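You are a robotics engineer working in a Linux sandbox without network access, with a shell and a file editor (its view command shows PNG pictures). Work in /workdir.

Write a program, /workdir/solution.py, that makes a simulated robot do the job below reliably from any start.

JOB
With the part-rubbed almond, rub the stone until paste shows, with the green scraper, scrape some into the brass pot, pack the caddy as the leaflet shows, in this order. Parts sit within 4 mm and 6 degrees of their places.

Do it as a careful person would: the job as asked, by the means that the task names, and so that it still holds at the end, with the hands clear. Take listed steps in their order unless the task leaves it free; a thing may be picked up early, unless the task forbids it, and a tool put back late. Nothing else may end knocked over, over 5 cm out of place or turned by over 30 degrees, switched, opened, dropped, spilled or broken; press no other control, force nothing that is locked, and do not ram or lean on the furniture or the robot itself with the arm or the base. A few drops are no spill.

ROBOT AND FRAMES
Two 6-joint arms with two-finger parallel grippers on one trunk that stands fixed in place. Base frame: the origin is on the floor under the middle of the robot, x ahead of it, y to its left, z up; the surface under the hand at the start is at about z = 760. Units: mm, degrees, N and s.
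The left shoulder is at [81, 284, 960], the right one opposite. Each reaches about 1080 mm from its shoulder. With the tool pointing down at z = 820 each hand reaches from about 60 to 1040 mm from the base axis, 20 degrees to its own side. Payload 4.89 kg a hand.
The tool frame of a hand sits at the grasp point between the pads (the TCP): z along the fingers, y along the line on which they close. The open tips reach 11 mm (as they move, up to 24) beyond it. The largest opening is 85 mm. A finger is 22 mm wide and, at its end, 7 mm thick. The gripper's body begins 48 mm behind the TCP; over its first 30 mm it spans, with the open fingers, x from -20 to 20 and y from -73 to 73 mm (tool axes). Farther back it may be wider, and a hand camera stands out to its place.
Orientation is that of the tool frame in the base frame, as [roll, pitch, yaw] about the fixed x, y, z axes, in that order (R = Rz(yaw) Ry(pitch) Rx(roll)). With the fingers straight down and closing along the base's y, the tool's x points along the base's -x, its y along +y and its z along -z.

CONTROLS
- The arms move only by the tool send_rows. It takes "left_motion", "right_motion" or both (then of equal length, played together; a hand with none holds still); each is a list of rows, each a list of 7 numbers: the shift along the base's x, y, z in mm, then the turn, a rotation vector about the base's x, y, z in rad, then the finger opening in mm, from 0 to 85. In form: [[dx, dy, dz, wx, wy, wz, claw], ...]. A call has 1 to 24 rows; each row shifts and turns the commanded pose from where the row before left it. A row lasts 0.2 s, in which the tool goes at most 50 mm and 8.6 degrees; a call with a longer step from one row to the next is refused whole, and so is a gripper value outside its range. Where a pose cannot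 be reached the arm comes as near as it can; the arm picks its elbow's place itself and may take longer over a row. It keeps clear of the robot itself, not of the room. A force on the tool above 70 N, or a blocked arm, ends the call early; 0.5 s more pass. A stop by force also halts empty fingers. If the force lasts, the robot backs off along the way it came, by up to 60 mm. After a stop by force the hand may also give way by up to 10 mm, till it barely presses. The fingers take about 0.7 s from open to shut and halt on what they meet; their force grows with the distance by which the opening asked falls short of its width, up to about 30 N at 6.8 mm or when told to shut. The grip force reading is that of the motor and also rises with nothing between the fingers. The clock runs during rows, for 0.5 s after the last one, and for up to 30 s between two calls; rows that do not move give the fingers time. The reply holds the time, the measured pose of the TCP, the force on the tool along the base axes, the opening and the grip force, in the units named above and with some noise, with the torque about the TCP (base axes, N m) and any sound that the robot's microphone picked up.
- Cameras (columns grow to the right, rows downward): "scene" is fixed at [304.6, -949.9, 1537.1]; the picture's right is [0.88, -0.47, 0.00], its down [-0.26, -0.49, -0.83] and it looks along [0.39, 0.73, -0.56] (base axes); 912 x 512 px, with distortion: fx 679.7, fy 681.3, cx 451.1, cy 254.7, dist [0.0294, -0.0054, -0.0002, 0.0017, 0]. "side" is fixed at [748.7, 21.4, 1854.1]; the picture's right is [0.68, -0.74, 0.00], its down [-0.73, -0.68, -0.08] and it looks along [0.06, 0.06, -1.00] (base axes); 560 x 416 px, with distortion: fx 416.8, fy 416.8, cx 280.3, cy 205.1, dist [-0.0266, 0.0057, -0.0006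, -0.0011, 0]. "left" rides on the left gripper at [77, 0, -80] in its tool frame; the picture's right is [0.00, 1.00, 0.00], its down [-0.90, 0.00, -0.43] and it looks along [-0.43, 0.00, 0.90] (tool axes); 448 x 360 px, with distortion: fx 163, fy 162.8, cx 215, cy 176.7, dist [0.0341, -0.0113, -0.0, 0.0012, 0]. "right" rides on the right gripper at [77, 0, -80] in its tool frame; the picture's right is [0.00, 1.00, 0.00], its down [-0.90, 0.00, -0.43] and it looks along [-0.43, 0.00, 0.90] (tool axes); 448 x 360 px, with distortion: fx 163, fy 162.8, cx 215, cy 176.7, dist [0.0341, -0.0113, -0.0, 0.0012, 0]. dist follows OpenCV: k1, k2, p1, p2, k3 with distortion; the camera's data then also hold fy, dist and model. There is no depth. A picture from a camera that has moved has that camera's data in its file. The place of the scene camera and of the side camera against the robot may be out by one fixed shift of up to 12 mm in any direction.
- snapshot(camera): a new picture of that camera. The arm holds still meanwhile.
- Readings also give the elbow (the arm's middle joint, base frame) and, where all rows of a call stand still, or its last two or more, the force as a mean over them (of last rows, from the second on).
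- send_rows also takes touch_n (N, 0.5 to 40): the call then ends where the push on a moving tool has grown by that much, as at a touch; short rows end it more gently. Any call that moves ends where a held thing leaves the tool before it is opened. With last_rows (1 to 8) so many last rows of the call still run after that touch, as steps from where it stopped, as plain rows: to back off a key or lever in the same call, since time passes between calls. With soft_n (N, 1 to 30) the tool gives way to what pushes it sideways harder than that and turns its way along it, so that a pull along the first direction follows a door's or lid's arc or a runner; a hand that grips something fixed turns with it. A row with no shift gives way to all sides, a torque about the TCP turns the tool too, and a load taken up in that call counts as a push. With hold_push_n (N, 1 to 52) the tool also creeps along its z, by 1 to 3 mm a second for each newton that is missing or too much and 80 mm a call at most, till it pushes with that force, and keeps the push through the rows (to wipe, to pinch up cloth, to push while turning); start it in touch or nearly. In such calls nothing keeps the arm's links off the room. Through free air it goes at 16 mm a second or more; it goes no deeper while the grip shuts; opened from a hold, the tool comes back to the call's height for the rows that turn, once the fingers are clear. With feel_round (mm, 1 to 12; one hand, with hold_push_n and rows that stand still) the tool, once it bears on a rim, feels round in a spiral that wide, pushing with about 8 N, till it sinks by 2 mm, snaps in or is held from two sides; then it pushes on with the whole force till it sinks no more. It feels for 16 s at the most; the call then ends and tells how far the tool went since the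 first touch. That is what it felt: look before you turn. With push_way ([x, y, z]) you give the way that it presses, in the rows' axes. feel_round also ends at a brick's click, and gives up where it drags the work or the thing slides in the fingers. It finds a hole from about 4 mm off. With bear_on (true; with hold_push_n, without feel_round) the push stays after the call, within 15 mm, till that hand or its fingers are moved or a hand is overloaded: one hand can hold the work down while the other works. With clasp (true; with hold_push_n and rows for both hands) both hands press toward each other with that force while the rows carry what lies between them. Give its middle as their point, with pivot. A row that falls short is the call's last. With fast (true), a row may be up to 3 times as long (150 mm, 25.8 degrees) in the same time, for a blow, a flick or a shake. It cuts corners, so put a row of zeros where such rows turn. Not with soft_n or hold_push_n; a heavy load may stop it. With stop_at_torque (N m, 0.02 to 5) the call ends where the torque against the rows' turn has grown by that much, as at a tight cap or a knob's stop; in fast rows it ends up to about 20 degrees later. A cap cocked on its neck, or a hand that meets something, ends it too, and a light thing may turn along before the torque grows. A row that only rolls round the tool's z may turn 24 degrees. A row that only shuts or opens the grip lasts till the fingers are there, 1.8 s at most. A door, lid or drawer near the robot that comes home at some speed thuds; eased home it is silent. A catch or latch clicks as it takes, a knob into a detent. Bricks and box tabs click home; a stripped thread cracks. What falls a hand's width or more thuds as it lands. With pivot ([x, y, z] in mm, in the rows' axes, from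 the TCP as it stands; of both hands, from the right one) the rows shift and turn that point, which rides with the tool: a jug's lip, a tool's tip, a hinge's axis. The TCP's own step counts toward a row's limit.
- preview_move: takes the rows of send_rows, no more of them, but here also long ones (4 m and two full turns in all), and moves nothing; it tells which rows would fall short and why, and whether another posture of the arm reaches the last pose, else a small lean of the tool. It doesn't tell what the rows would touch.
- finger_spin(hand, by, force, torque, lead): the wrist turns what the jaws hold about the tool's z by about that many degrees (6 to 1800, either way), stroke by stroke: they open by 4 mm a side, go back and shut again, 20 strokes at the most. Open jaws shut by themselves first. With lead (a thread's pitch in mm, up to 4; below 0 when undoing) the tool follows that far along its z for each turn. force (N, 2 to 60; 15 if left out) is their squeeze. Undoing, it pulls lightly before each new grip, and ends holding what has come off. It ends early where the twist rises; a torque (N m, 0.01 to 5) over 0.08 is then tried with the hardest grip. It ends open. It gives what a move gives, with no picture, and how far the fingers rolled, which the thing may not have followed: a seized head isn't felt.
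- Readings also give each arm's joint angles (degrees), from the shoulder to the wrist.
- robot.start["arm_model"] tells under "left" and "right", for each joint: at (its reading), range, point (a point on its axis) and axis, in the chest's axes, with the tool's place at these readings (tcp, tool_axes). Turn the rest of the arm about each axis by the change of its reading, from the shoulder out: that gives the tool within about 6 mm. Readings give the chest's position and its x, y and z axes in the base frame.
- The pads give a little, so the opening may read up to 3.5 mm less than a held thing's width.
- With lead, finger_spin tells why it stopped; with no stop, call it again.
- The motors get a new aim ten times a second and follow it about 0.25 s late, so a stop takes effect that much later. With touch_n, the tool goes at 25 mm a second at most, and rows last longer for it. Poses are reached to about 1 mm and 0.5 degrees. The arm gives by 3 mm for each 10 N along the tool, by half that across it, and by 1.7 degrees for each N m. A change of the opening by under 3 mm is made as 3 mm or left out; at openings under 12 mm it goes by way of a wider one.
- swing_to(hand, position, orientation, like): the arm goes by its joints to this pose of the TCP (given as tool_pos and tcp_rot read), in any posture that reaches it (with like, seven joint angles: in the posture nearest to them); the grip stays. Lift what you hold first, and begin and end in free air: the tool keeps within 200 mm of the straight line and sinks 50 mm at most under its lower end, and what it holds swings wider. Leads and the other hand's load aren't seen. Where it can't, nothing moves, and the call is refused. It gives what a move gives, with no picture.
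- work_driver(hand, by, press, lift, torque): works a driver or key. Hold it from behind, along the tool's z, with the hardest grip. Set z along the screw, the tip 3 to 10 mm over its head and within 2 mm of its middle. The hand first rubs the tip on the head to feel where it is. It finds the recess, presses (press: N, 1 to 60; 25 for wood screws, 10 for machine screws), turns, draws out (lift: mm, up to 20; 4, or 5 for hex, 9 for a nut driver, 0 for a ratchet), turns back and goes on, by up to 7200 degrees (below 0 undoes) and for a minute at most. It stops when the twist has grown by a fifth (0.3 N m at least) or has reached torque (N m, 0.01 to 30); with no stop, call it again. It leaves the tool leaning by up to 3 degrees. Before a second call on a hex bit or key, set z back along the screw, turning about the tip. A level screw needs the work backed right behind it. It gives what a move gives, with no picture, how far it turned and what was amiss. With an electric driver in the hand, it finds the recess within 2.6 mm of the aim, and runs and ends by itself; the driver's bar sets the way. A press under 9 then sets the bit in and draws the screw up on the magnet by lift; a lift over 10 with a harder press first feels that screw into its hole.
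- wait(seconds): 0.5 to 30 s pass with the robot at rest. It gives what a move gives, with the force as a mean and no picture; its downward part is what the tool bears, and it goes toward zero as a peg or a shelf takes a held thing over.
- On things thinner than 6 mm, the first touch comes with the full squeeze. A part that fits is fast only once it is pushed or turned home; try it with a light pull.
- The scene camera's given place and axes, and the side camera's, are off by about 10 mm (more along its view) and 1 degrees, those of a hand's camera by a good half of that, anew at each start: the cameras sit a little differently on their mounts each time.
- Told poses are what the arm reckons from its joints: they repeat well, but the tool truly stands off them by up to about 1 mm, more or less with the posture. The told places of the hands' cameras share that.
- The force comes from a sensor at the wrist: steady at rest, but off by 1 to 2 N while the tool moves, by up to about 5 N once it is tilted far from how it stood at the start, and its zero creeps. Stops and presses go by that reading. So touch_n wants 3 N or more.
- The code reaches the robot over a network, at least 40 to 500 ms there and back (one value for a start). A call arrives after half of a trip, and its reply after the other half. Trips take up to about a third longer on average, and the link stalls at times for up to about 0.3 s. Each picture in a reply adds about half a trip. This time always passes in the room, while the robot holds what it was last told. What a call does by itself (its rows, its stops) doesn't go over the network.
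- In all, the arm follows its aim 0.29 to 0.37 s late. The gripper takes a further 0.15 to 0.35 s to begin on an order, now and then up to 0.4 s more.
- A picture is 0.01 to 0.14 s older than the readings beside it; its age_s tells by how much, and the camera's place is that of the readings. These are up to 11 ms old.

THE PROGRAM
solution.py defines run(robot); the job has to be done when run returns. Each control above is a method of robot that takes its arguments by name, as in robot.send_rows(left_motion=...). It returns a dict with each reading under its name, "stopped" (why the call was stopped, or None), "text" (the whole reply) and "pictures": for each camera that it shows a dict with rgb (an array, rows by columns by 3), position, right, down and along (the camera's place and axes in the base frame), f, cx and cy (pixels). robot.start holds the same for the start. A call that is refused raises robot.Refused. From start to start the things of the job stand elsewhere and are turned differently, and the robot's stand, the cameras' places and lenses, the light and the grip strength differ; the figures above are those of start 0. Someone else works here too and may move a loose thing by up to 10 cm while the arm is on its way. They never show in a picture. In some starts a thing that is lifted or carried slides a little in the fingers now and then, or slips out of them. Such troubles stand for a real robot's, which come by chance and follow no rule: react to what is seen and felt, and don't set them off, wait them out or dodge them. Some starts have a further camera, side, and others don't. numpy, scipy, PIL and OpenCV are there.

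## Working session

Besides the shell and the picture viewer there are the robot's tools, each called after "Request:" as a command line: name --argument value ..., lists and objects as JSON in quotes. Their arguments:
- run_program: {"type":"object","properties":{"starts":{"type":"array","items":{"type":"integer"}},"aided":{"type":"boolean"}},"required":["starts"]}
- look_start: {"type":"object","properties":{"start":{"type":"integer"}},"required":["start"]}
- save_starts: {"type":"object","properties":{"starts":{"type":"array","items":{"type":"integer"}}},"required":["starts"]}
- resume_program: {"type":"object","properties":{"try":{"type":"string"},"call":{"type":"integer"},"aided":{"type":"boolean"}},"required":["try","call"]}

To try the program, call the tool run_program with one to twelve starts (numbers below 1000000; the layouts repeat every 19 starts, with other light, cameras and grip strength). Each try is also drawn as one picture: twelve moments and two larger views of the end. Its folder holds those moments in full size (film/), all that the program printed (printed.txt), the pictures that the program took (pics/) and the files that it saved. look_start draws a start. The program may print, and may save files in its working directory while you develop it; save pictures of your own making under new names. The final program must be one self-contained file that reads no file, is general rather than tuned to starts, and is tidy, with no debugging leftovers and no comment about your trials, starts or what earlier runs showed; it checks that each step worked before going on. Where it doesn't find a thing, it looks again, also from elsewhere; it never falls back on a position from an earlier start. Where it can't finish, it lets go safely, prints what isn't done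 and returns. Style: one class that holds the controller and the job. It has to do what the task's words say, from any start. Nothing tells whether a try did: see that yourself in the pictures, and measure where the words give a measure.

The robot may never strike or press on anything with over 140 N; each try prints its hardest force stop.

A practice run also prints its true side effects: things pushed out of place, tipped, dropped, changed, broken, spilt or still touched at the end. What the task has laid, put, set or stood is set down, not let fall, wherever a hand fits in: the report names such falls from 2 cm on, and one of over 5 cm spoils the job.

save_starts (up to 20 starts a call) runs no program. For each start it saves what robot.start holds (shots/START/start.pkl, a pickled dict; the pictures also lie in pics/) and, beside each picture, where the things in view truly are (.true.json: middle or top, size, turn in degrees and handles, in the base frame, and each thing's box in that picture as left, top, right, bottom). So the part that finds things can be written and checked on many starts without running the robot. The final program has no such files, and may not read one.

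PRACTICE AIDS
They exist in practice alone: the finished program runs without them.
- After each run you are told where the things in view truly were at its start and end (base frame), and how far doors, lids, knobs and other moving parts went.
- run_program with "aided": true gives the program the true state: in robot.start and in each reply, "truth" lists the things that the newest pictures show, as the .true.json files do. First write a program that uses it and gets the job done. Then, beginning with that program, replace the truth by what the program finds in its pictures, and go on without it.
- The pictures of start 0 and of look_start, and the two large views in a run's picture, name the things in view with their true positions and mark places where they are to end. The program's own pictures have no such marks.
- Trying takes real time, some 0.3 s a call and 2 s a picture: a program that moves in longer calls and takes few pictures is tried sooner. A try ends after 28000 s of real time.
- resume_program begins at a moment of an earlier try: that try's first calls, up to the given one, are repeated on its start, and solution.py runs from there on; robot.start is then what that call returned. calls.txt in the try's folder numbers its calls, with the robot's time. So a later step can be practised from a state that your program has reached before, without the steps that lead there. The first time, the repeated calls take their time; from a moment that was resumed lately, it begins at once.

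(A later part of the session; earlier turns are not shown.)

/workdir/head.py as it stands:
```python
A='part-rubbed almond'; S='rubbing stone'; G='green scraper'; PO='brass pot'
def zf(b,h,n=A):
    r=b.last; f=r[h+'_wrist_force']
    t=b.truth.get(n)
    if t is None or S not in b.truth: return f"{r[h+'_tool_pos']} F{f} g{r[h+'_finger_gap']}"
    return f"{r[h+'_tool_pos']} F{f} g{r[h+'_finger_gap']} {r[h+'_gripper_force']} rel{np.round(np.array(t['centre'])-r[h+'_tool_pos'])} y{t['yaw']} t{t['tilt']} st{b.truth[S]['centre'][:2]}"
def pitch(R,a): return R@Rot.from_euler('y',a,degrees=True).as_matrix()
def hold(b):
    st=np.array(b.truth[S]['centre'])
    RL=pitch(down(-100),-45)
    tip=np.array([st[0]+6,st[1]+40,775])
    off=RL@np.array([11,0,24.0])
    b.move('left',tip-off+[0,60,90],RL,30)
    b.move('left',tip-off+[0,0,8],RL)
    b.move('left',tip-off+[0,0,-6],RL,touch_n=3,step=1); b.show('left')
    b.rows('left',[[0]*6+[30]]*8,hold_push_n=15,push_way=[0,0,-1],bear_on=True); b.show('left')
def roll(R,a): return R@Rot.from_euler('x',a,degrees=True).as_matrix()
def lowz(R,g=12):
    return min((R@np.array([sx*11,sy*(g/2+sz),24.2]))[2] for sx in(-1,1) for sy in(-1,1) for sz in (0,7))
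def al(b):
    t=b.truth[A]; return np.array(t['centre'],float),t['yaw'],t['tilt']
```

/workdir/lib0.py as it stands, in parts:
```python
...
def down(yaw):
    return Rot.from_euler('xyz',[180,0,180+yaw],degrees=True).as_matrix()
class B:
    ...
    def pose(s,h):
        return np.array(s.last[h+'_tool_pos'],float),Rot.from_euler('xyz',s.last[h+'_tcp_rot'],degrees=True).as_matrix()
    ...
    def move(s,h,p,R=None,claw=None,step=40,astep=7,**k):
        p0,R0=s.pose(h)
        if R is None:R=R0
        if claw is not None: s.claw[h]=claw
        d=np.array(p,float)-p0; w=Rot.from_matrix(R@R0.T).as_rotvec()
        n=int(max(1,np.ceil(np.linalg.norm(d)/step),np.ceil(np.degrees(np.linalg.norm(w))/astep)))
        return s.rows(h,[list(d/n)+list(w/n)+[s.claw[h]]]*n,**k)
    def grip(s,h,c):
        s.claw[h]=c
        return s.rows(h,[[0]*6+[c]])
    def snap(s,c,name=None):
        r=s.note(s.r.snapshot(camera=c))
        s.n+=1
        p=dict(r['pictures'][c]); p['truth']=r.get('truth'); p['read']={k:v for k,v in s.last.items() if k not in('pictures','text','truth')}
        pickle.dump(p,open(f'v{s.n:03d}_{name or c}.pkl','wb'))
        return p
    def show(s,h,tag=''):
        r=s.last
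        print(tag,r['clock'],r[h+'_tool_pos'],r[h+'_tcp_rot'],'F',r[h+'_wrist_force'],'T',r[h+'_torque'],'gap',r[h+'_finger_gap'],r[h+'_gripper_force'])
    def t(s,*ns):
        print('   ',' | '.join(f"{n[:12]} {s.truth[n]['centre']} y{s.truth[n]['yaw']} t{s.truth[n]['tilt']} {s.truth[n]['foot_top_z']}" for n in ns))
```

Request:
run_program --starts '[17,12,10,6]' --aided true

```text
start 17: the program ran to its end; ended at 100 s after 58 calls; force stops 1, the hardest at 70 N; side effects: none; picture: runs/032_start17/film.png
truly, at the start (base frame, mm): part-rubbed almond middle [789.0, -202.0, 779.0], turned 149.0 degrees; rubbing stone middle [791.0, -188.0, 769.0], turned -89.0 degrees; green scraper middle [529.0, -42.0, 767.0], turned 14.0 degrees; brass pot middle [690.0, -403.0, 773.0], turned -92.0 degrees; teak caddy middle [582.0, -246.0, 769.0], turned -97.0 degrees; face-pack spatula middle [504.0, -569.0, 764.0], turned -110.0 degrees; sandalwood stick middle [592.0, 52.0, 768.0], turned 8.0 degrees; turmeric root middle [601.0, 101.0, 767.0], turned -5.0 degrees; nutmeg middle [579.0, 169.0, 769.0], turned -4.0 degrees; pot lid middle [584.0, -474.0, 773.0], turned -89.0 degrees; almond middle [713.0, 121.0, 764.0], turned 26.0 degrees; small steel bowl middle [720.0, -497.0, 775.0], turned -94.0 degrees; almond middle [737.0, 36.0, 768.0], turned 101.0 degrees; almond middle [699.0, -26.0, 764.0], turned -54.0 degrees; wide steel bowl middle [753.0, 32.0, 776.0], turned -94.0 degrees; almond middle [757.0, 47.0, 768.0], turned 76.0 degrees
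truly, at the end (base frame, mm): part-rubbed almond middle [820.0, -212.0, 766.0], turned -32.0 degrees; rubbing stone middle [772.0, -249.0, 775.0], turned -86.0 degrees; green scraper middle [529.0, -42.0, 767.0], turned 14.0 degrees; brass pot middle [690.0, -403.0, 773.0], turned -92.0 degrees; teak caddy middle [582.0, -246.0, 769.0], turned -97.0 degrees; face-pack spatula middle [504.0, -569.0, 764.0], turned -110.0 degrees; sandalwood stick middle [592.0, 52.0, 768.0], turned 8.0 degrees; turmeric root middle [601.0, 101.0, 767.0], turned -5.0 degrees; nutmeg middle [579.0, 169.0, 769.0], turned -4.0 degrees; pot lid middle [584.0, -474.0, 773.0], turned -89.0 degrees; fluted steel plate middle [778.0, -218.0, 771.0], turned -86.0 degrees; almond middle [699.0, -26.0, 764.0], turned -54.0 degrees; almond middle [752.0, 18.0, 768.0], turned -74.0 degrees; almond middle [773.0, 30.0, 768.0], turned -89.0 degrees; wide steel bowl middle [753.0, 32.0, 776.0], turned -94.0 degrees; almond middle [737.0, 36.0, 768.0], turned 101.0 degrees
T th 0 ph 4 off 0 pre 2.6 x0 0.7 y0 0.4 | gap 10.1 tilt 37 rise 0.5 rel [ 0. -0. 20.] prot 0.7 gap 10.1 tilt 37 | left [ 792. -190.  779.] 152.0 0
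T th 0 ph -3 off 5 pre 1.1 x0 5.2 y0 -0.1 | gap 11.3 tilt 1 rise 0.2 rel [ 5. -0. 21.] prot 0.0 gap 11.3 tilt 2 | left [ 791. -193.  779.] 152.0 0
T th 0 ph 3 off 0 pre 3.3 x0 0.3 y0 -0.6 | gap 11.7 tilt 1 rise -0.2 rel [ 1.  0. 21.] prot -0.2 gap 11.7 tilt 1 | left [ 791. -193.  779.] 149.0 0
T th 20 ph 4 off 11 pre 1.5 x0 9.5 y0 -0.1 | gap 0.0 tilt 1 rise 4.6 rel [ 6. -0. 27.] | left [ 795. -195.  779.] 151.0 0
STOP stopped in row 1 (right hand): the force on the tool passed its limit at 70 N (the reading
T th 20 ph 2 off 11 pre 2.9 x0 9.0 y0 -0.3 | gap 0.0 tilt 1 rise 5.1 rel [ 5.  1. 28.] | left [ 800. -196.  779.] 152.0 0
T th 0 ph 2 off 5 pre 2.9 x0 5.7 y0 0.1 | gap 10.1 tilt 33 rise 0.6 rel [ 6. -1. 20.] prot 0.9 gap 10.1 tilt 33 | left [ 793. -192.  779.] 154.0 0
T th 20 ph -5 off 11 pre 1.0 x0 10.3 y0 1.0 | gap 0.0 tilt 0 rise -0.2 rel [-16.  -7.  44.] | left [ 820. -212.  766.] -32.0 0

start 12: the program ran to its end; ended at 135 s after 85 calls; force stops 0; side effects: none; picture: runs/032_start12/film.png
truly, at the start (base frame, mm): part-rubbed almond middle [806.0, -218.0, 779.0], turned 145.0 degrees; rubbing stone middle [809.0, -204.0, 769.0], turned -93.0 degrees; green scraper middle [518.0, 16.0, 767.0], turned 95.0 degrees; brass pot middle [716.0, -367.0, 773.0], turned -85.0 degrees; teak caddy middle [561.0, -224.0, 769.0], turned -99.0 degrees; face-pack spatula middle [527.0, -519.0, 764.0], turned 95.0 degrees; sandalwood stick middle [608.0, 44.0, 768.0], turned 6.0 degrees; turmeric root middle [605.0, 128.0, 767.0], turned -15.0 degrees; nutmeg middle [582.0, 177.0, 769.0], turned 13.0 degrees; pot lid middle [620.0, -447.0, 773.0], turned -91.0 degrees; almond middle [700.0, 4.0, 764.0], turned -52.0 degrees; almond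 middle [737.0, 67.0, 768.0], turned 103.0 degrees; almond middle [711.0, 151.0, 764.0], turned 28.0 degrees; small steel bowl middle [735.0, -466.0, 775.0], turned -92.0 degrees; wide steel bowl middle [753.0, 63.0, 776.0], turned -92.0 degrees; almond middle [752.0, 49.0, 768.0], turned -72.0 degrees
truly, at the end (base frame, mm): part-rubbed almond middle [808.0, -217.0, 779.0], turned 150.0 degrees; rubbing stone middle [810.0, -206.0, 769.0], turned -93.0 degrees; green scraper middle [518.0, 16.0, 767.0], turned 95.0 degrees; brass pot middle [716.0, -367.0, 773.0], turned -85.0 degrees; teak caddy middle [561.0, -224.0, 769.0], turned -99.0 degrees; face-pack spatula middle [527.0, -519.0, 764.0], turned 95.0 degrees; sandalwood stick middle [608.0, 44.0, 768.0], turned 6.0 degrees; turmeric root middle [605.0, 128.0, 767.0], turned -15.0 degrees; nutmeg middle [582.0, 177.0, 769.0], turned 13.0 degrees; pot lid middle [620.0, -447.0, 773.0], turned -91.0 degrees; fluted steel plate middle [811.0, -197.0, 771.0], turned -93.0 degrees; glass bowl middle [959.0, -389.0, 788.0], turned -97.0 degrees; almond middle [700.0, 4.0, 764.0], turned -52.0 degrees; small steel bowl middle [735.0, -466.0, 775.0], turned -92.0 degrees; almond middle [752.0, 49.0, 768.0], turned -72.0 degrees; almond middle [773.0, 62.0, 768.0], turned -87.0 degrees
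T th 12 ph 4 off 10 pre 2.4 x0 9.6 y0 -0.1 | gap 0.0 tilt 1 rise 4.5 rel [ 8.  0. 27.] | left [ 808. -218.  779.] 146.0 0
STOP stopped in row 1 (right hand): the held thing left the tool; the commanded pose is now the
T th 20 ph 5 off 11 pre 6.1 x0 9.9 y0 -0.6 | gap 0.0 tilt 1 rise 4.9 rel [ 6.  2. 28.] | left [ 814. -216.  779.] 140.0 0
T th 0 ph 2 off 0 pre 3.6 x0 0.4 y0 -0.4 | gap 6.8 tilt 88 rise -0.3 rel [ 0. -0. 15.] prot -0.2 gap 6.8 tilt 88 | left [ 815. -206.  779.] 146.0 0
T th 12 ph 6 off 10 pre 3.8 x0 9.5 y0 -0.5 | gap 0.0 tilt 1 rise 4.7 rel [10.  1. 27.] | left [ 816. -205.  779.] 146.0 0
T th 0 ph 6 off 5 pre 5.9 x0 4.9 y0 -0.2 | gap 10.0 tilt 28 rise -0.4 rel [ 5. -1. 20.] prot -0.4 gap 10.0 tilt 28 | left [ 812. -209.  779.] 147.0 0
T th 12 ph -3 off 10 pre 2.9 x0 9.0 y0 0.4 | gap 0.0 tilt 1 rise 5.2 rel [ 8. -1. 27.] | left [ 813. -210.  779.] 148.0 0
T th 0 ph 4 off 5 pre 6.5 x0 4.0 y0 0.2 | gap 7.2 tilt 78 rise -0.6 rel [ 6. -0. 16.] prot -0.3 gap 6.8 tilt 78 | left [ 813. -204.  779.] 153.0 0
T th 12 ph 3 off 10 pre 2.7 x0 9.1 y0 -0.3 | gap 0.0 tilt 1 rise 4.9 rel [ 7. -0. 27.] | left [ 816. -205.  779.] 153.0 0
T th 0 ph 2 off 0 pre 6.0 x0 -0.3 y0 -0.3 | gap 7.2 tilt 79 rise -0.3 rel [ 0. -1. 17.] prot -0.4 gap 7.2 tilt 79 | left [ 808. -217.  779.] 150.0 163

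start 10: the program ran to its end; ended at 34 s after 24 calls; force stops 0; side effects: none; picture: runs/032_start10/film.png
truly, at the start (base frame, mm): part-rubbed almond middle [846.0, -130.0, 779.0], turned 137.0 degrees; rubbing stone middle [851.0, -116.0, 769.0], turned -101.0 degrees; green scraper middle [667.0, 83.0, 767.0], turned -9.0 degrees; brass pot middle [816.0, -266.0, 773.0], turned -95.0 degrees; teak caddy middle [616.0, -126.0, 769.0], turned -111.0 degrees; face-pack spatula middle [676.0, -447.0, 764.0], turned 173.0 degrees; sandalwood stick middle [605.0, 152.0, 768.0], turned 31.0 degrees; turmeric root middle [657.0, 216.0, 767.0], turned -3.0 degrees; nutmeg middle [669.0, 285.0, 769.0], turned 5.0 degrees; pot lid middle [664.0, -343.0, 773.0], turned -95.0 degrees; almond middle [768.0, 248.0, 764.0], turned 30.0 degrees; almond middle [763.0, 100.0, 764.0], turned -50.0 degrees; small steel bowl middle [816.0, -368.0, 775.0], turned -90.0 degrees; almond middle [798.0, 165.0, 768.0], turned 105.0 degrees; wide steel bowl middle [813.0, 162.0, 776.0], turned -90.0 degrees; almond middle [814.0, 147.0, 768.0], turned -70.0 degrees
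truly, at the end (base frame, mm): part-rubbed almond middle [850.0, -122.0, 780.0], turned 134.0 degrees; rubbing stone middle [852.0, -116.0, 769.0], turned -101.0 degrees; green scraper middle [667.0, 83.0, 767.0], turned -9.0 degrees; brass pot middle [816.0, -266.0, 773.0], turned -95.0 degrees; teak caddy middle [616.0, -126.0, 769.0], turned -111.0 degrees; face-pack spatula middle [676.0, -447.0, 764.0], turned 173.0 degrees; sandalwood stick middle [605.0, 152.0, 768.0], turned 31.0 degrees; turmeric root middle [657.0, 216.0, 767.0], turned -3.0 degrees; nutmeg middle [669.0, 285.0, 769.0], turned 5.0 degrees; pot lid middle [664.0, -343.0, 773.0], turned -95.0 degrees; fluted steel plate middle [853.0, -109.0, 771.0], turned -101.0 degrees; small steel bowl middle [816.0, -368.0, 775.0], turned -90.0 degrees; almond middle [763.0, 100.0, 764.0], turned -50.0 degrees; almond middle [814.0, 147.0, 768.0], turned -70.0 degrees; almond middle [834.0, 161.0, 768.0], turned -85.0 degrees; wide steel bowl middle [813.0, 162.0, 776.0], turned -90.0 degrees
T th 0 ph -5 off 0 pre 0.9 x0 -0.0 y0 0.0 | gap 0.0 tilt 0 rise 5.1 rel [-0. -0. 26.] | left [ 850. -126.  779.] 134.0 0
T th 12 ph 6 off 10 pre 2.8 x0 9.5 y0 -0.3 | gap 0.0 tilt 0 rise 4.9 rel [ 9.  0. 26.] | left [ 851. -126.  779.] 135.0 0
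T th 0 ph -5 off 5 pre 2.7 x0 4.8 y0 -0.2 | gap 6.8 tilt 84 rise -0.5 rel [ 5. -1. 18.] prot -0.9 gap 6.8 tilt 84 | left [ 850. -122.  780.] 134.0 79

start 6: the program ran to its end; ended at 52 s after 29 calls; force stops 0; side effects: none; picture: runs/032_start6/film.png
truly, at the start (base frame, mm): part-rubbed almond middle [886.0, -241.0, 779.0], turned 152.0 degrees; rubbing stone middle [887.0, -227.0, 769.0], turned -86.0 degrees; green scraper middle [631.0, -20.0, 767.0], turned -6.0 degrees; brass pot middle [791.0, -370.0, 773.0], turned -94.0 degrees; teak caddy middle [604.0, -221.0, 769.0], turned -60.0 degrees; face-pack spatula middle [614.0, -547.0, 764.0], turned 13.0 degrees; sandalwood stick middle [644.0, 42.0, 768.0], turned -158.0 degrees; turmeric root middle [692.0, 118.0, 767.0], turned -23.0 degrees; nutmeg middle [660.0, 177.0, 769.0], turned -11.0 degrees; pot lid middle [628.0, -462.0, 773.0], turned -88.0 degrees; almond middle [790.0, 132.0, 764.0], turned 26.0 degrees; small steel bowl middle [795.0, -486.0, 775.0], turned -94.0 degrees; almond middle [814.0, 48.0, 768.0], turned 101.0 degrees; almond middle [775.0, -14.0, 764.0], turned -54.0 degrees; wide steel bowl middle [829.0, 43.0, 776.0], turned -94.0 degrees; almond middle [833.0, 59.0, 768.0], turned 76.0 degrees
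truly, at the end (base frame, mm): part-rubbed almond middle [910.0, -223.0, 779.0], turned 178.0 degrees; rubbing stone middle [889.0, -227.0, 769.0], turned -85.0 degrees; green scraper middle [631.0, -20.0, 767.0], turned -6.0 degrees; brass pot middle [791.0, -370.0, 773.0], turned -94.0 degrees; teak caddy middle [604.0, -221.0, 769.0], turned -60.0 degrees; face-pack spatula middle [614.0, -547.0, 764.0], turned 13.0 degrees; sandalwood stick middle [644.0, 42.0, 768.0], turned -158.0 degrees; turmeric root middle [692.0, 118.0, 767.0], turned -23.0 degrees; nutmeg middle [660.0, 177.0, 769.0], turned -11.0 degrees; pot lid middle [628.0, -462.0, 773.0], turned -88.0 degrees; fluted steel plate middle [888.0, -220.0, 771.0], turned -85.0 degrees; glass bowl middle [962.0, -459.0, 788.0], turned -116.0 degrees; small steel bowl middle [795.0, -486.0, 775.0], turned -94.0 degrees; almond middle [775.0, -14.0, 764.0], turned -54.0 degrees; almond middle [829.0, 29.0, 768.0], turned -74.0 degrees; caddy leaflet middle [1178.0, -340.0, 907.0], turned -94.0 degrees
T th 12 ph 2 off 10 pre 2.7 x0 9.6 y0 -0.5 | gap 0.0 tilt 1 rise 5.3 rel [ 9. -0. 27.] | left [ 888. -241.  779.] 155.0 0
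T th 12 ph 5 off 10 pre 3.3 x0 8.9 y0 -0.7 | gap 0.0 tilt 0 rise 4.5 rel [ 7.  1. 27.] | left [ 891. -242.  779.] 152.0 0
T th 12 ph 2 off 10 pre 1.5 x0 9.6 y0 -0.1 | gap 0.0 tilt 1 rise 5.7 rel [11.  0. 27.] | left [ 893. -241.  779.] 154.0 0
T th 12 ph -5 off 10 pre 1.4 x0 9.3 y0 0.1 | gap 0.0 tilt 163 rise -0.1 rel [ 3. 18. 25.] | left [ 910. -223.  779.] 178.0 163
```

```bash
cd /workdir; for r in runs/03[2-5]*; do echo $r; cut -c1-190 $r/printed.txt; done
```

```text
runs/032_start10
T th 0 ph -5 off 0 pre 0.9 x0 -0.0 y0 0.0 | gap 0.0 tilt 0 rise 5.1 rel [-0. -0. 26.] | left [ 850. -126.  779.] 134.0 0
T th 12 ph 6 off 10 pre 2.8 x0 9.5 y0 -0.3 | gap 0.0 tilt 0 rise 4.9 rel [ 9.  0. 26.] | left [ 851. -126.  779.] 135.0 0
T th 0 ph -5 off 5 pre 2.7 x0 4.8 y0 -0.2 | gap 6.8 tilt 84 rise -0.5 rel [ 5. -1. 18.] prot -0.9 gap 6.8 tilt 84 | left [ 850. -122.  780.] 134.0 79
runs/032_start12
T th 12 ph 4 off 10 pre 2.4 x0 9.6 y0 -0.1 | gap 0.0 tilt 1 rise 4.5 rel [ 8.  0. 27.] | left [ 808. -218.  779.] 146.0 0
STOP stopped in row 1 (right hand): the held thing left the tool; the commanded pose is now the
T th 20 ph 5 off 11 pre 6.1 x0 9.9 y0 -0.6 | gap 0.0 tilt 1 rise 4.9 rel [ 6.  2. 28.] | left [ 814. -216.  779.] 140.0 0
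T th 0 ph 2 off 0 pre 3.6 x0 0.4 y0 -0.4 | gap 6.8 tilt 88 rise -0.3 rel [ 0. -0. 15.] prot -0.2 gap 6.8 tilt 88 | left [ 815. -206.  779.] 146.0 0
T th 12 ph 6 off 10 pre 3.8 x0 9.5 y0 -0.5 | gap 0.0 tilt 1 rise 4.7 rel [10.  1. 27.] | left [ 816. -205.  779.] 146.0 0
T th 0 ph 6 off 5 pre 5.9 x0 4.9 y0 -0.2 | gap 10.0 tilt 28 rise -0.4 rel [ 5. -1. 20.] prot -0.4 gap 10.0 tilt 28 | left [ 812. -209.  779.] 147.0 0
T th 12 ph -3 off 10 pre 2.9 x0 9.0 y0 0.4 | gap 0.0 tilt 1 rise 5.2 rel [ 8. -1. 27.] | left [ 813. -210.  779.] 148.0 0
T th 0 ph 4 off 5 pre 6.5 x0 4.0 y0 0.2 | gap 7.2 tilt 78 rise -0.6 rel [ 6. -0. 16.] prot -0.3 gap 6.8 tilt 78 | left [ 813. -204.  779.] 153.0 0
T th 12 ph 3 off 10 pre 2.7 x0 9.1 y0 -0.3 | gap 0.0 tilt 1 rise 4.9 rel [ 7. -0. 27.] | left [ 816. -205.  779.] 153.0 0
T th 0 ph 2 off 0 pre 6.0 x0 -0.3 y0 -0.3 | gap 7.2 tilt 79 rise -0.3 rel [ 0. -1. 17.] prot -0.4 gap 7.2 tilt 79 | left [ 808. -217.  779.] 150.0 163
runs/032_start17
T th 0 ph 4 off 0 pre 2.6 x0 0.7 y0 0.4 | gap 10.1 tilt 37 rise 0.5 rel [ 0. -0. 20.] prot 0.7 gap 10.1 tilt 37 | left [ 792. -190.  779.] 152.0 0
T th 0 ph -3 off 5 pre 1.1 x0 5.2 y0 -0.1 | gap 11.3 tilt 1 rise 0.2 rel [ 5. -0. 21.] prot 0.0 gap 11.3 tilt 2 | left [ 791. -193.  779.] 152.0 0
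T th 0 ph 3 off 0 pre 3.3 x0 0.3 y0 -0.6 | gap 11.7 tilt 1 rise -0.2 rel [ 1.  0. 21.] prot -0.2 gap 11.7 tilt 1 | left [ 791. -193.  779.] 149.0 0
T th 20 ph 4 off 11 pre 1.5 x0 9.5 y0 -0.1 | gap 0.0 tilt 1 rise 4.6 rel [ 6. -0. 27.] | left [ 795. -195.  779.] 151.0 0
STOP stopped in row 1 (right hand): the force on the tool passed its limit at 70 N (the reading
T th 20 ph 2 off 11 pre 2.9 x0 9.0 y0 -0.3 | gap 0.0 tilt 1 rise 5.1 rel [ 5.  1. 28.] | left [ 800. -196.  779.] 152.0 0
T th 0 ph 2 off 5 pre 2.9 x0 5.7 y0 0.1 | gap 10.1 tilt 33 rise 0.6 rel [ 6. -1. 20.] prot 0.9 gap 10.1 tilt 33 | left [ 793. -192.  779.] 154.0 0
T th 20 ph -5 off 11 pre 1.0 x0 10.3 y0 1.0 | gap 0.0 tilt 0 rise -0.2 rel [-16.  -7.  44.] | left [ 820. -212.  766.] -32.0 0
runs/032_start6
T th 12 ph 2 off 10 pre 2.7 x0 9.6 y0 -0.5 | gap 0.0 tilt 1 rise 5.3 rel [ 9. -0. 27.] | left [ 888. -241.  779.] 155.0 0
T th 12 ph 5 off 10 pre 3.3 x0 8.9 y0 -0.7 | gap 0.0 tilt 0 rise 4.5 rel [ 7.  1. 27.] | left [ 891. -242.  779.] 152.0 0
T th 12 ph 2 off 10 pre 1.5 x0 9.6 y0 -0.1 | gap 0.0 tilt 1 rise 5.7 rel [11.  0. 27.] | left [ 893. -241.  779.] 154.0 0
T th 12 ph -5 off 10 pre 1.4 x0 9.3 y0 0.1 | gap 0.0 tilt 163 rise -0.1 rel [ 3. 18. 25.] | left [ 910. -223.  779.] 178.0 163
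```

```bash
cd /workdir; for r in 019 020 021; do echo "=== $r"; sed -n '/^def run/,$p' runs/${r}_start17/solution.py; grep -v "as much as was" runs/${r}_start17/printed.txt | cut -c1-170 | head -24; done; grep -n "70 N" runs/032_start17/printed.txt; tail -25 runs/032_start17/calls.txt
```

```text
=== 019
def run(robot):
    b=B(robot); h='right'; T=b.truth; b.claw[h]=9
    print(zf(b,h)); p=b.pose(h)[0]
    b.move(h,p+[0,0,3.3],step=1); print(zf(b,h))
    b.grip(h,0); print(zf(b,h))
    b.move(h,p+[0,0,10]); print(zf(b,h)); b.snap(h,'held')
    st=np.array(T[S]['centre'])
    b.move(h,[st[0]+16,st[1]-5,808]); 
    b.move(h,[st[0]+16,st[1]-5,795],touch_n=3,step=1); print('touch',zf(b,h))
    for F in [3,3,5,5,5,8,8,8,11,11]:
        ang=np.arange(25)*2*np.pi/6
        P=np.c_[np.cos(ang),np.sin(ang)]*16
        b.rows(h,[list(d)+[0,0,0,0,0] for d in np.diff(P,axis=0)],hold_push_n=F); print('rub',F,zf(b,h))
    b.move(h,[st[0]+16,st[1]-5,815]); b.move(h,[st[0]+35,st[1]-25,815]); b.snap(h,'after'); print(list(T))
[785.7, -201.8, 799.3] F[-3.5, -2.4, 9.4] g8.2 5.3 rel[ -1.  -0. -18.] y137.0 t78
[785.6, -200.9, 799.4] F[0.1, 0.1, 1.0] g8.2 5.3 rel[ -1.  -0. -18.] y137.0 t79
[785.6, -200.9, 799.4] F[-0.3, -0.3, -0.2] g8.2 6.3 rel[ -1.  -0. -18.] y137.0 t79
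[786.0, -202.0, 808.8] F[0.2, -0.2, -0.3] g8.2 5.4 rel[ -1.   0. -19.] y137.0 t79
touch [812.0, -179.3, 799.3] F[-0.4, 0.2, 0.8] g8.2 5.4 rel[ -1.   0. -18.] y137.0 t79
rub 3 [812.2, -179.6, 799.3] F[-0.6, -1.5, 2.6] g8.2 5.2 rel[ -1.  -0. -18.] y136.0 t79
rub 3 [812.1, -179.6, 799.3] F[-1.3, -0.8, 3.3] g8.2 5.4 rel[ -1.  -0. -18.] y136.0 t79
rub 5 [812.3, -179.6, 799.2] F[-0.6, -1.4, 3.3] g7.4 5.3 rel[ -1.  -0. -18.] y136.0 t79
rub 5 [812.1, -179.8, 799.3] F[-2.1, -1.7, 6.4] g7.4 5.0 rel[ -1.  -0. -18.] y136.0 t80
rub 5 [811.8, -179.6, 799.4] F[-0.6, -1.6, 3.6] g7.4 5.1 rel[ -1.  -0. -18.] y136.0 t80
rub 8 [811.6, -180.4, 799.0] F[-3.3, -4.2, 7.9] g7.4 4.6 rel[ -1.  -1. -18.] y136.0 t80
rub 8 [812.0, -180.4, 799.0] F[-2.9, -4.5, 7.7] g7.4 4.5 rel[ -1.  -1. -18.] y136.0 t80
rub 8 [811.4, -180.7, 799.0] F[-3.4, -3.6, 7.9] g7.4 4.1 rel[ -0.  -0. -18.] y136.0 t80
rub 11 [811.9, -180.5, 799.0] F[-4.2, -5.4, 11.7] g7.4 4.5 rel[ -1.  -0. -18.] y136.0 t80
rub 11 [811.7, -180.8, 799.0] F[-4.0, -6.0, 11.3] g7.4 4.7 rel[ -1.  -0. -18.] y136.0 t80
['part-rubbed almond', 'rubbing stone', 'green scraper', 'brass pot', 'teak caddy', 'face-pack spatula', 'sandalwood stick', 'turmeric root', 'nutmeg', 'pot lid', 'fluted
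=== 020
def run(robot):
    b=B(robot); h='right'; T=b.truth; b.claw[h]=0
    print(zf(b,h))
    b.rows(h,[[0,0,-0.3,0,0,0,0]]*3+[[0]*7]*3); print(zf(b,h))
    for i in range(2):
        b.note(robot.wait(seconds=2)); print('wait',zf(b,h))
    for step in [1,1,2,2,4,4,8,8,8,16,16]:
        f=b.last[h+'_wrist_force'][2]
        dz=-np.clip(3.5-f,-2,3)*0.25
        n=min(12,int(48/step))
        rows=([[step,0,0,0,0,0,0]]*n+[[-step,0,0,0,0,0,0]]*n)*(12//n)
        rows[0]=[step,0,dz,0,0,0,0]
        b.rows(h,rows); print('rub',step,round(dz,2),zf(b,h))
[765.9, -188.0, 801.3] F[-0.1, -0.2, 0.6] g10.5 33.7 rel[ -2.   1. -20.] y148.0 t25
[765.9, -188.0, 801.3] F[-0.1, -0.1, 2.9] g10.5 33.8 rel[ -2.   1. -20.] y148.0 t25
wait [766.0, -187.9, 801.3] F[-0.2, -0.3, 2.8] g10.5 33.6 rel[ -2.   1. -20.] y148.0 t26
wait [766.0, -187.9, 801.3] F[-0.1, -0.3, 3.1] g10.5 33.8 rel[ -2.   1. -20.] y148.0 t26
rub 1 -0.1 [766.5, -188.0, 801.1] F[1.9, -1.0, 2.6] g10.5 33.5 rel[ -2.   0. -20.] y148.0 t26
rub 1 -0.22 [766.4, -187.9, 801.1] F[2.0, -0.5, 2.2] g10.5 34.1 rel[ -2.  -0. -20.] y148.0 t27
rub 2 -0.32 [766.5, -187.6, 801.1] F[3.1, -0.1, 5.4] g10.5 34.4 rel[ -2.   1. -20.] y148.0 t27
rub 2 0.48 [766.2, -187.6, 801.1] F[2.0, -0.7, 2.7] g10.5 33.7 rel[ -2.   1. -20.] y148.0 t27
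rub 4 -0.2 [766.4, -187.8, 801.1] F[1.2, -0.1, 2.8] g10.5 34.1 rel[ -1.   1. -20.] y148.0 t27
rub 4 -0.18 [766.3, -187.7, 801.1] F[1.7, 1.0, 2.8] g10.5 33.7 rel[ -2.   1. -20.] y148.0 t27
rub 8 -0.18 [766.5, -187.2, 801.0] F[2.9, 1.0, 3.4] g10.5 33.7 rel[ -2.   0. -20.] y148.0 t27
rub 8 -0.03 [766.4, -187.5, 801.0] F[2.3, 0.5, 4.2] g10.5 33.8 rel[ -1.   0. -20.] y148.0 t27
rub 8 0.18 [766.2, -187.5, 800.6] F[2.2, -0.3, 1.9] g10.1 33.7 rel[ -2.   0. -20.] y148.0 t30
rub 16 -0.4 [766.6, -187.3, 800.5] F[2.5, -0.3, 1.6] g10.1 34.1 rel[ -3.   0. -18.] y149.0 t33
rub 16 -0.48 [766.1, -187.7, 799.6] F[2.5, 0.0, 1.8] g10.1 34.0 rel[ -2.   1. -19.] y149.0 t33
=== 021
def run(robot):
    b=B(robot); h='right'; T=b.truth
    setup(b)
    for j,(n,F) in enumerate([(24,3),(24,3),(24,3),(12,3),(12,3),(12,3),(12,4),(12,4),(12,4),(12,5),(12,5),(12,5),(8,5),(8,5),(8,5)]):
        f=b.last[h+'_wrist_force'][2]
        dz=-np.clip(F-f,-2,3)*0.25
        ang=np.arange(25)*2*np.pi/n
        P=np.diff(14*np.c_[np.cos(ang),np.sin(ang)],axis=0)
        rows=[[d[0],d[1],dz if i==0 else 0,0,0,0,0] for i,d in enumerate(P)]
        b.rows(h,rows); print('rub',n,round(dz,2),zf(b,h),b.last['left_wrist_force'])
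        if j%3==2: b.snap(h,'rub')
    p=b.pose(h)[0]
    b.move(h,p+[0,0,15]);b.move(h,p+[20,-30,15]); b.snap(h,'after'); print(list(b.truth))
at [789.6, -202.3, 799.3] F[-0.5, 0.1, 1.0] g19.9 0.0 rel[ -1.   0. -20.] y149.0 t0 st[791.0, -188.0, 769.0]
at [790.3, -201.7, 800.1] F[-0.5, 0.0, 0.4] g19.9 0.1 rel[ -1.  -0. -21.] y149.0 t0 st[791.0, -188.0, 769.0]
grip [791.0, -201.7, 805.5] F[-1.1, -0.4, 10.3] g0.0 23.9 rel[ -1.   1. -26.] y151.0 t0 st[791.0, -187.0, 769.0]
lift [790.9, -201.9, 805.6] F[1.4, 2.0, 8.9] g0.0 23.6 rel[ -1.   1. -27.] y151.0 t0 st[791.0, -188.0, 769.0]
STOP stopped in row 1 (right hand): the held thing left the tool; the commanded pose is now the
 20.3 [775.1, -76.6, 890.9] [179.9, 45.1, 80.0] F [-1.8, 1.1, 0.0] T [-0.1, -0.17, 0.2] gap 0.0 27.3
 22.0 [774.3, -137.1, 809.4] [-179.9, 45.0, 79.9] F [-1.4, 1.6, 0.5] T [-0.1, -0.12, 0.16] gap 0.0 27.3
 25.7 [774.1, -136.7, 799.1] [180.0, 45.0, 80.0] F [-1.0, 0.7, 1.0] T [-0.06, -0.12, 0.14] gap 0.0 24.5
 27.9 [774.2, -136.6, 799.0] [179.9, 45.3, 79.8] F [-2.9, 1.2, 8.2] T [-0.06, -0.07, 0.13] gap 0.0 23.9
touch [812.0, -200.8, 805.9] F[-0.5, -0.5, 0.7] g0.0 24.0 rel[ -7.   4. -27.] y149.0 t0 st[793.0, -187.0, 769.0]
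rub 24 -0.57 [812.5, -201.6, 804.9] F[-0.4, -0.6, 0.2] g0.0 27.5 rel[-14.  14. -26.] y150.0 t1 st[793.0, -187.0, 769.0] [-1.3, 0.5, 0.8]
rub 24 -0.7 [812.5, -201.1, 804.0] F[-0.7, -0.4, -0.6] g0.0 27.4 rel[-28.  29. -25.] y142.0 t0 st[793.0, -187.0, 769.0] [-1.5, 1.4, 1.0]
rub 24 -0.75 [812.6, -201.1, 803.5] F[-0.6, -0.6, 0.1] g0.0 27.8 rel[-35.  31. -24.] y139.0 t0 st[793.0, -187.0, 769.0] [-0.8, 0.8, 0.9]
rub 12 -0.72 [812.4, -201.4, 802.8] F[-0.8, -0.4, 0.0] g0.0 27.4 rel[-34.  31. -24.] y138.0 t0 st[793.0, -187.0, 769.0] [-1.3, 1.0, 0.9]
rub 12 -0.75 [812.5, -201.5, 801.6] F[-0.8, -0.1, 0.1] g0.0 27.7 rel[-34.  32. -23.] y138.0 t0 st[793.0, -187.0, 769.0] [-1.6, 0.9, 1.0]
rub 12 -0.72 [812.1, -201.6, 800.8] F[-0.2, 0.3, 0.5] g0.0 27.6 rel[-35.  33. -22.] y137.0 t0 st[793.0, -187.0, 769.0] [-1.4, 1.1, 0.9]
rub 12 -0.75 [812.3, -201.5, 800.0] F[-0.3, 0.0, 0.3] g0.0 27.3 rel[-35.  32. -21.] y137.0 t0 st[793.0, -187.0, 769.0] [-1.6, 1.0, 1.1]
rub 12 -0.75 [812.5, -201.6, 799.3] F[0.0, -0.9, 0.6] g0.0 27.5 rel[-36.  33. -20.] y136.0 t0 st[793.0, -187.0, 769.0] [-1.4, 0.6, 0.8]
rub 12 -0.75 [812.3, -201.2, 799.0] F[-0.2, 0.1, -0.2] g0.0 27.3 rel[-35.  32. -20.] y136.0 t0 st[794.0, -187.0, 769.0] [-1.3, 0.9, 0.7]
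rub 12 -0.75 [812.5, -202.3, 799.1] F[-1.7, -2.2, 3.7] g0.0 27.5 rel[-34.  31. -20.] y139.0 t0 st[795.0, -188.0, 769.0] [-1.2, 1.2, 0.7]
rub 12 -0.32 [812.5, -202.7, 799.1] F[-0.9, -2.2, 4.0] g0.0 27.9 rel[-40.  40. -20.] y160.0 t0 st[796.0, -172.0, 769.0] [-1.4, 1.3, 0.5]
rub 12 -0.25 [812.0, -202.5, 798.8] F[-1.3, -3.6, 6.3] g0.0 27.5 rel[-29.  36. -20.] y174.0 t0 st[806.0, -169.0, 769.0] [-1.6, 1.1, 0.3]
rub 8 0.32 [812.0, -202.4, 798.8] F[-0.7, -2.9, 3.7] g0.0 27.1 rel[-13.  48. -20.] y-156.0 t0 st[821.0, -145.0, 769.0] [-1.5, 0.6, 0.5]
rub 8 -0.32 [812.1, -202.5, 798.3] F[-1.3, -3.1, 2.5] g0.0 27.7 rel[-10.  54. -19.] y-148.0 t0 st[823.0, -135.0, 769.0] [-1.5, 1.7, 0.7]
5:STOP stopped in row 1 (right hand): the force on the tool passed its limit at 70 N (the reading
34 59.5 s send_rows
35 60.8 s send_rows
36 62.7 s send_rows
37 64.2 s send_rows
38 66.6 s send_rows
39 68.3 s send_rows
40 69.8 s send_rows
41 71.5 s send_rows
42 72.8 s send_rows
43 74.5 s send_rows
44 76.0 s send_rows
45 78.4 s send_rows
46 80.1 s send_rows
47 81.8 s send_rows
48 83.5 s send_rows
49 84.7 s send_rows
50 86.8 s send_rows
51 88.4 s send_rows
52 89.7 s send_rows
53 91.6 s send_rows
54 93.1 s send_rows
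55 95.6 s send_rows
56 97.3 s send_rows
57 98.9 s send_rows
58 100.2 s send_rows
```

```bash
cd /workdir; cat head.py > exp14.py; cat >> exp14.py <<'E'
PL='fluted steel plate'
def run(robot):
    b=B(robot); h='left'; T=b.truth
    st=np.array(T[S]['centre']); d=np.array([np.cos(np.radians(130)),np.sin(np.radians(130)),0])
    R=down(40)
    b.move(h,st+d*90+[0,0,120],R,0); b.snap(h,'pl'); print(T[PL]); pl=np.array(T[PL]['centre'])
    for r in (66,70,74,78,82,86,90,97):
        p=pl+d*r; p[2]=812
        b.move(h,p,R); p[2]=780
        b.move(h,p,R,touch_n=3,step=2); q=b.pose(h)[0]
        print(r,round(np.linalg.norm((q-np.array(T[PL]['centre']))[:2]),1),round(q[2]-24.2,1),b.last[h+'_wrist_force'],T[PL]['centre'],T[PL]['tilt'],T[S]['centre'])
        b.move(h,[q[0],q[1],812],R)
E
cat lib0.py exp14.py > solution.py
```

```text
(no output)
```

Request:
run_program --starts '[17]' --aided true

```text
start 17: the program ran to its end; ended at 45 s after 26 calls; force stops 0; side effects: none; picture: runs/033_start17/film.png
truly, at the start (base frame, mm): part-rubbed almond middle [789.0, -202.0, 779.0], turned 149.0 degrees; rubbing stone middle [791.0, -188.0, 769.0], turned -89.0 degrees; green scraper middle [529.0, -42.0, 767.0], turned 14.0 degrees; brass pot middle [690.0, -403.0, 773.0], turned -92.0 degrees; teak caddy middle [582.0, -246.0, 769.0], turned -97.0 degrees; face-pack spatula middle [504.0, -569.0, 764.0], turned -110.0 degrees; sandalwood stick middle [592.0, 52.0, 768.0], turned 8.0 degrees; turmeric root middle [601.0, 101.0, 767.0], turned -5.0 degrees; nutmeg middle [579.0, 169.0, 769.0], turned -4.0 degrees; pot lid middle [584.0, -474.0, 773.0], turned -89.0 degrees; almond middle [713.0, 121.0, 764.0], turned 26.0 degrees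; small steel bowl middle [720.0, -497.0, 775.0], turned -94.0 degrees; almond middle [737.0, 36.0, 768.0], turned 101.0 degrees; almond middle [699.0, -26.0, 764.0], turned -54.0 degrees; wide steel bowl middle [753.0, 32.0, 776.0], turned -94.0 degrees; almond middle [757.0, 47.0, 768.0], turned 76.0 degrees
truly, at the end (base frame, mm): part-rubbed almond middle [789.0, -202.0, 779.0], turned 149.0 degrees; rubbing stone middle [791.0, -187.0, 769.0], turned -89.0 degrees; green scraper middle [529.0, -42.0, 767.0], turned 14.0 degrees; brass pot middle [690.0, -403.0, 773.0], turned -92.0 degrees; teak caddy middle [582.0, -246.0, 769.0], turned -97.0 degrees; face-pack spatula middle [504.0, -569.0, 764.0], turned -110.0 degrees; sandalwood stick middle [592.0, 52.0, 768.0], turned 8.0 degrees; turmeric root middle [601.0, 101.0, 767.0], turned -5.0 degrees; nutmeg middle [579.0, 169.0, 769.0], turned -4.0 degrees; pot lid middle [584.0, -474.0, 773.0], turned -89.0 degrees; almond middle [699.0, -26.0, 764.0], turned -54.0 degrees; fluted steel plate middle [791.0, -181.0, 771.0], turned -89.0 degrees; almond middle [752.0, 18.0, 768.0], turned -74.0 degrees; wide steel bowl middle [753.0, 32.0, 776.0], turned -94.0 degrees; almond middle [737.0, 36.0, 768.0], turned 101.0 degrees; almond middle [773.0, 30.0, 768.0], turned -89.0 degrees
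{'name': 'fluted steel plate', 'centre': [791.0, -181.0, 771.0], 'size': [181.0, 181.0, 22.0], 'yaw': -89.0, 'tilt': 0, 'foot_top_z': [760.0, 782.0]}
66 65.8 768.3 [0.3, -0.4, 1.6] [791.0, -181.0, 771.0] 0 [791.0, -188.0, 769.0]
70 69.6 770.2 [0.2, -0.2, 0.7] [791.0, -181.0, 771.0] 0 [791.0, -188.0, 769.0]
74 73.8 774.1 [1.0, -0.5, 0.6] [791.0, -181.0, 771.0] 0 [791.0, -188.0, 769.0]
78 77.4 777.9 [0.7, -0.2, 0.7] [791.0, -180.0, 771.0] 0 [791.0, -187.0, 769.0]
82 81.4 780.9 [0.1, 0.0, 0.8] [791.0, -180.0, 771.0] 0 [791.0, -187.0, 769.0]
86 85.4 780.8 [0.3, -0.2, 1.0] [791.0, -180.0, 771.0] 0 [791.0, -187.0, 769.0]
90 88.8 780.8 [0.2, -0.3, 1.3] [791.0, -180.0, 771.0] 0 [791.0, -187.0, 769.0]
97 95.6 777.6 [0.1, 1.0, 0.7] [791.0, -180.0, 771.0] 0 [791.0, -187.0, 769.0]
```

```bash
cd /workdir; cat >> head.py <<'E'
PL='fluted steel plate'
def pinch(b,h,ang,sl=42):
    pl=np.array(b.truth[PL]['centre'],float); d=np.array([np.cos(np.radians(ang)),np.sin(np.radians(ang)),0])
    R=down(ang-90); 
    R=roll(R,sl*np.sign((roll(R,1)[:,2])@-d))
    tip=pl+d*81.5; tip[2]=774
    p=tip-R[:,2]*24.2
    b.move(h,p-R[:,2]*40+[0,0,30],R,14); b.move(h,p-R[:,2]*20,R); b.move(h,p,R,touch_n=4,step=4); b.show(h,'rim'); b.grip(h,0); b.show(h,'pinch'); b.t(PL,S)
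def apick(b,h,ph=5,off=3,pre=1.2,op=16,th=0):
    a,yaw,_=al(b); yaw=(yaw+90)%180-90
    R0=pitch(down(yaw),-th); R=roll(R0,ph)
    p=a-R@np.array([off,0,24.2]); p[2]=775-lowz(R,op)
    b.move(h,p+[0,0,9],R,op); b.rows(h,[[0]*6+[op]]*2); f0=b.last[h+'_wrist_force'][2]
    b.move(h,p+[0,0,-6],R,touch_n=3,step=2); z=b.pose(h)[0][2]; top=z+lowz(R,op)
    f=b.last[h+'_wrist_force'][2]-f0
    if pre>2: b.rows(h,[[0,0,-(pre-f)*0.28,0,0,0,op]]+[[0]*6+[op]]*2); f=b.last[h+'_wrist_force'][2]-f0
    b.grip(h,0); q,Rq=b.pose(h); g=b.last[h+'_finger_gap']
    s='T ph %.1f off %d th %d pre %.1f | gap %.1f tilt %d rise %.1f'%(ph,off,th,f,g,al(b)[2],q[2]-z); prot=-9
    if g>5:
        b.move(h,q+[0,0,8],R0); b.move(h,q+[0,0,-4],touch_n=3,step=1.5); prot=b.pose(h)[0][2]+lowz(R0)-top
        s+=' prot %.1f gap %.1f tilt %d'%(prot,b.last[h+'_finger_gap'],al(b)[2])
    print(s)
    return prot,top,R0
E
cat head.py > exp15.py; cat >> exp15.py <<'E'
def run(robot):
    b=B(robot); h='right'; T=b.truth
    a,yaw,_=al(b); b.move(h,a+[0,0,120],down((yaw+90)%180-90),17); b.snap(h)
    pinch(b,'left',140)
    b.move('left',b.pose('left')[0]+[-20,-10,0],step=5); b.t(PL,S,A)
    for k in range(5):
        prot,top,R0=apick(b,h)
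        if prot>1.2: break
        b.grip(h,20); b.move(h,b.pose(h)[0]+[0,0,14])
    else: return
    for j,(n,F) in enumerate([(24,3),(12,3),(12,4),(12,4),(12,5),(12,5),(12,5),(12,6),(12,6),(12,6),(12,7),(12,7)]):
        f=b.last[h+'_wrist_force'][2]
        dz=-np.clip(F-f,-2,3)*0.25
        ang=np.arange(25)*2*np.pi/n
        P=np.diff(12*np.c_[np.sin(ang),-np.cos(ang)],axis=0)
        rows=[[d[0],d[1],dz if i==0 else 0,0,0,0,0] for i,d in enumerate(P)]
        b.rows(h,rows); print('rub',n,'prot %.1f'%(b.pose(h)[0][2]+lowz(R0)-top),zf(b,h),T[PL]['centre'],T[PL]['tilt'])
    b.snap(h,'rub'); b.snap('scene')
E
cat lib0.py exp15.py > solution.py
```

```text
(no output)
```

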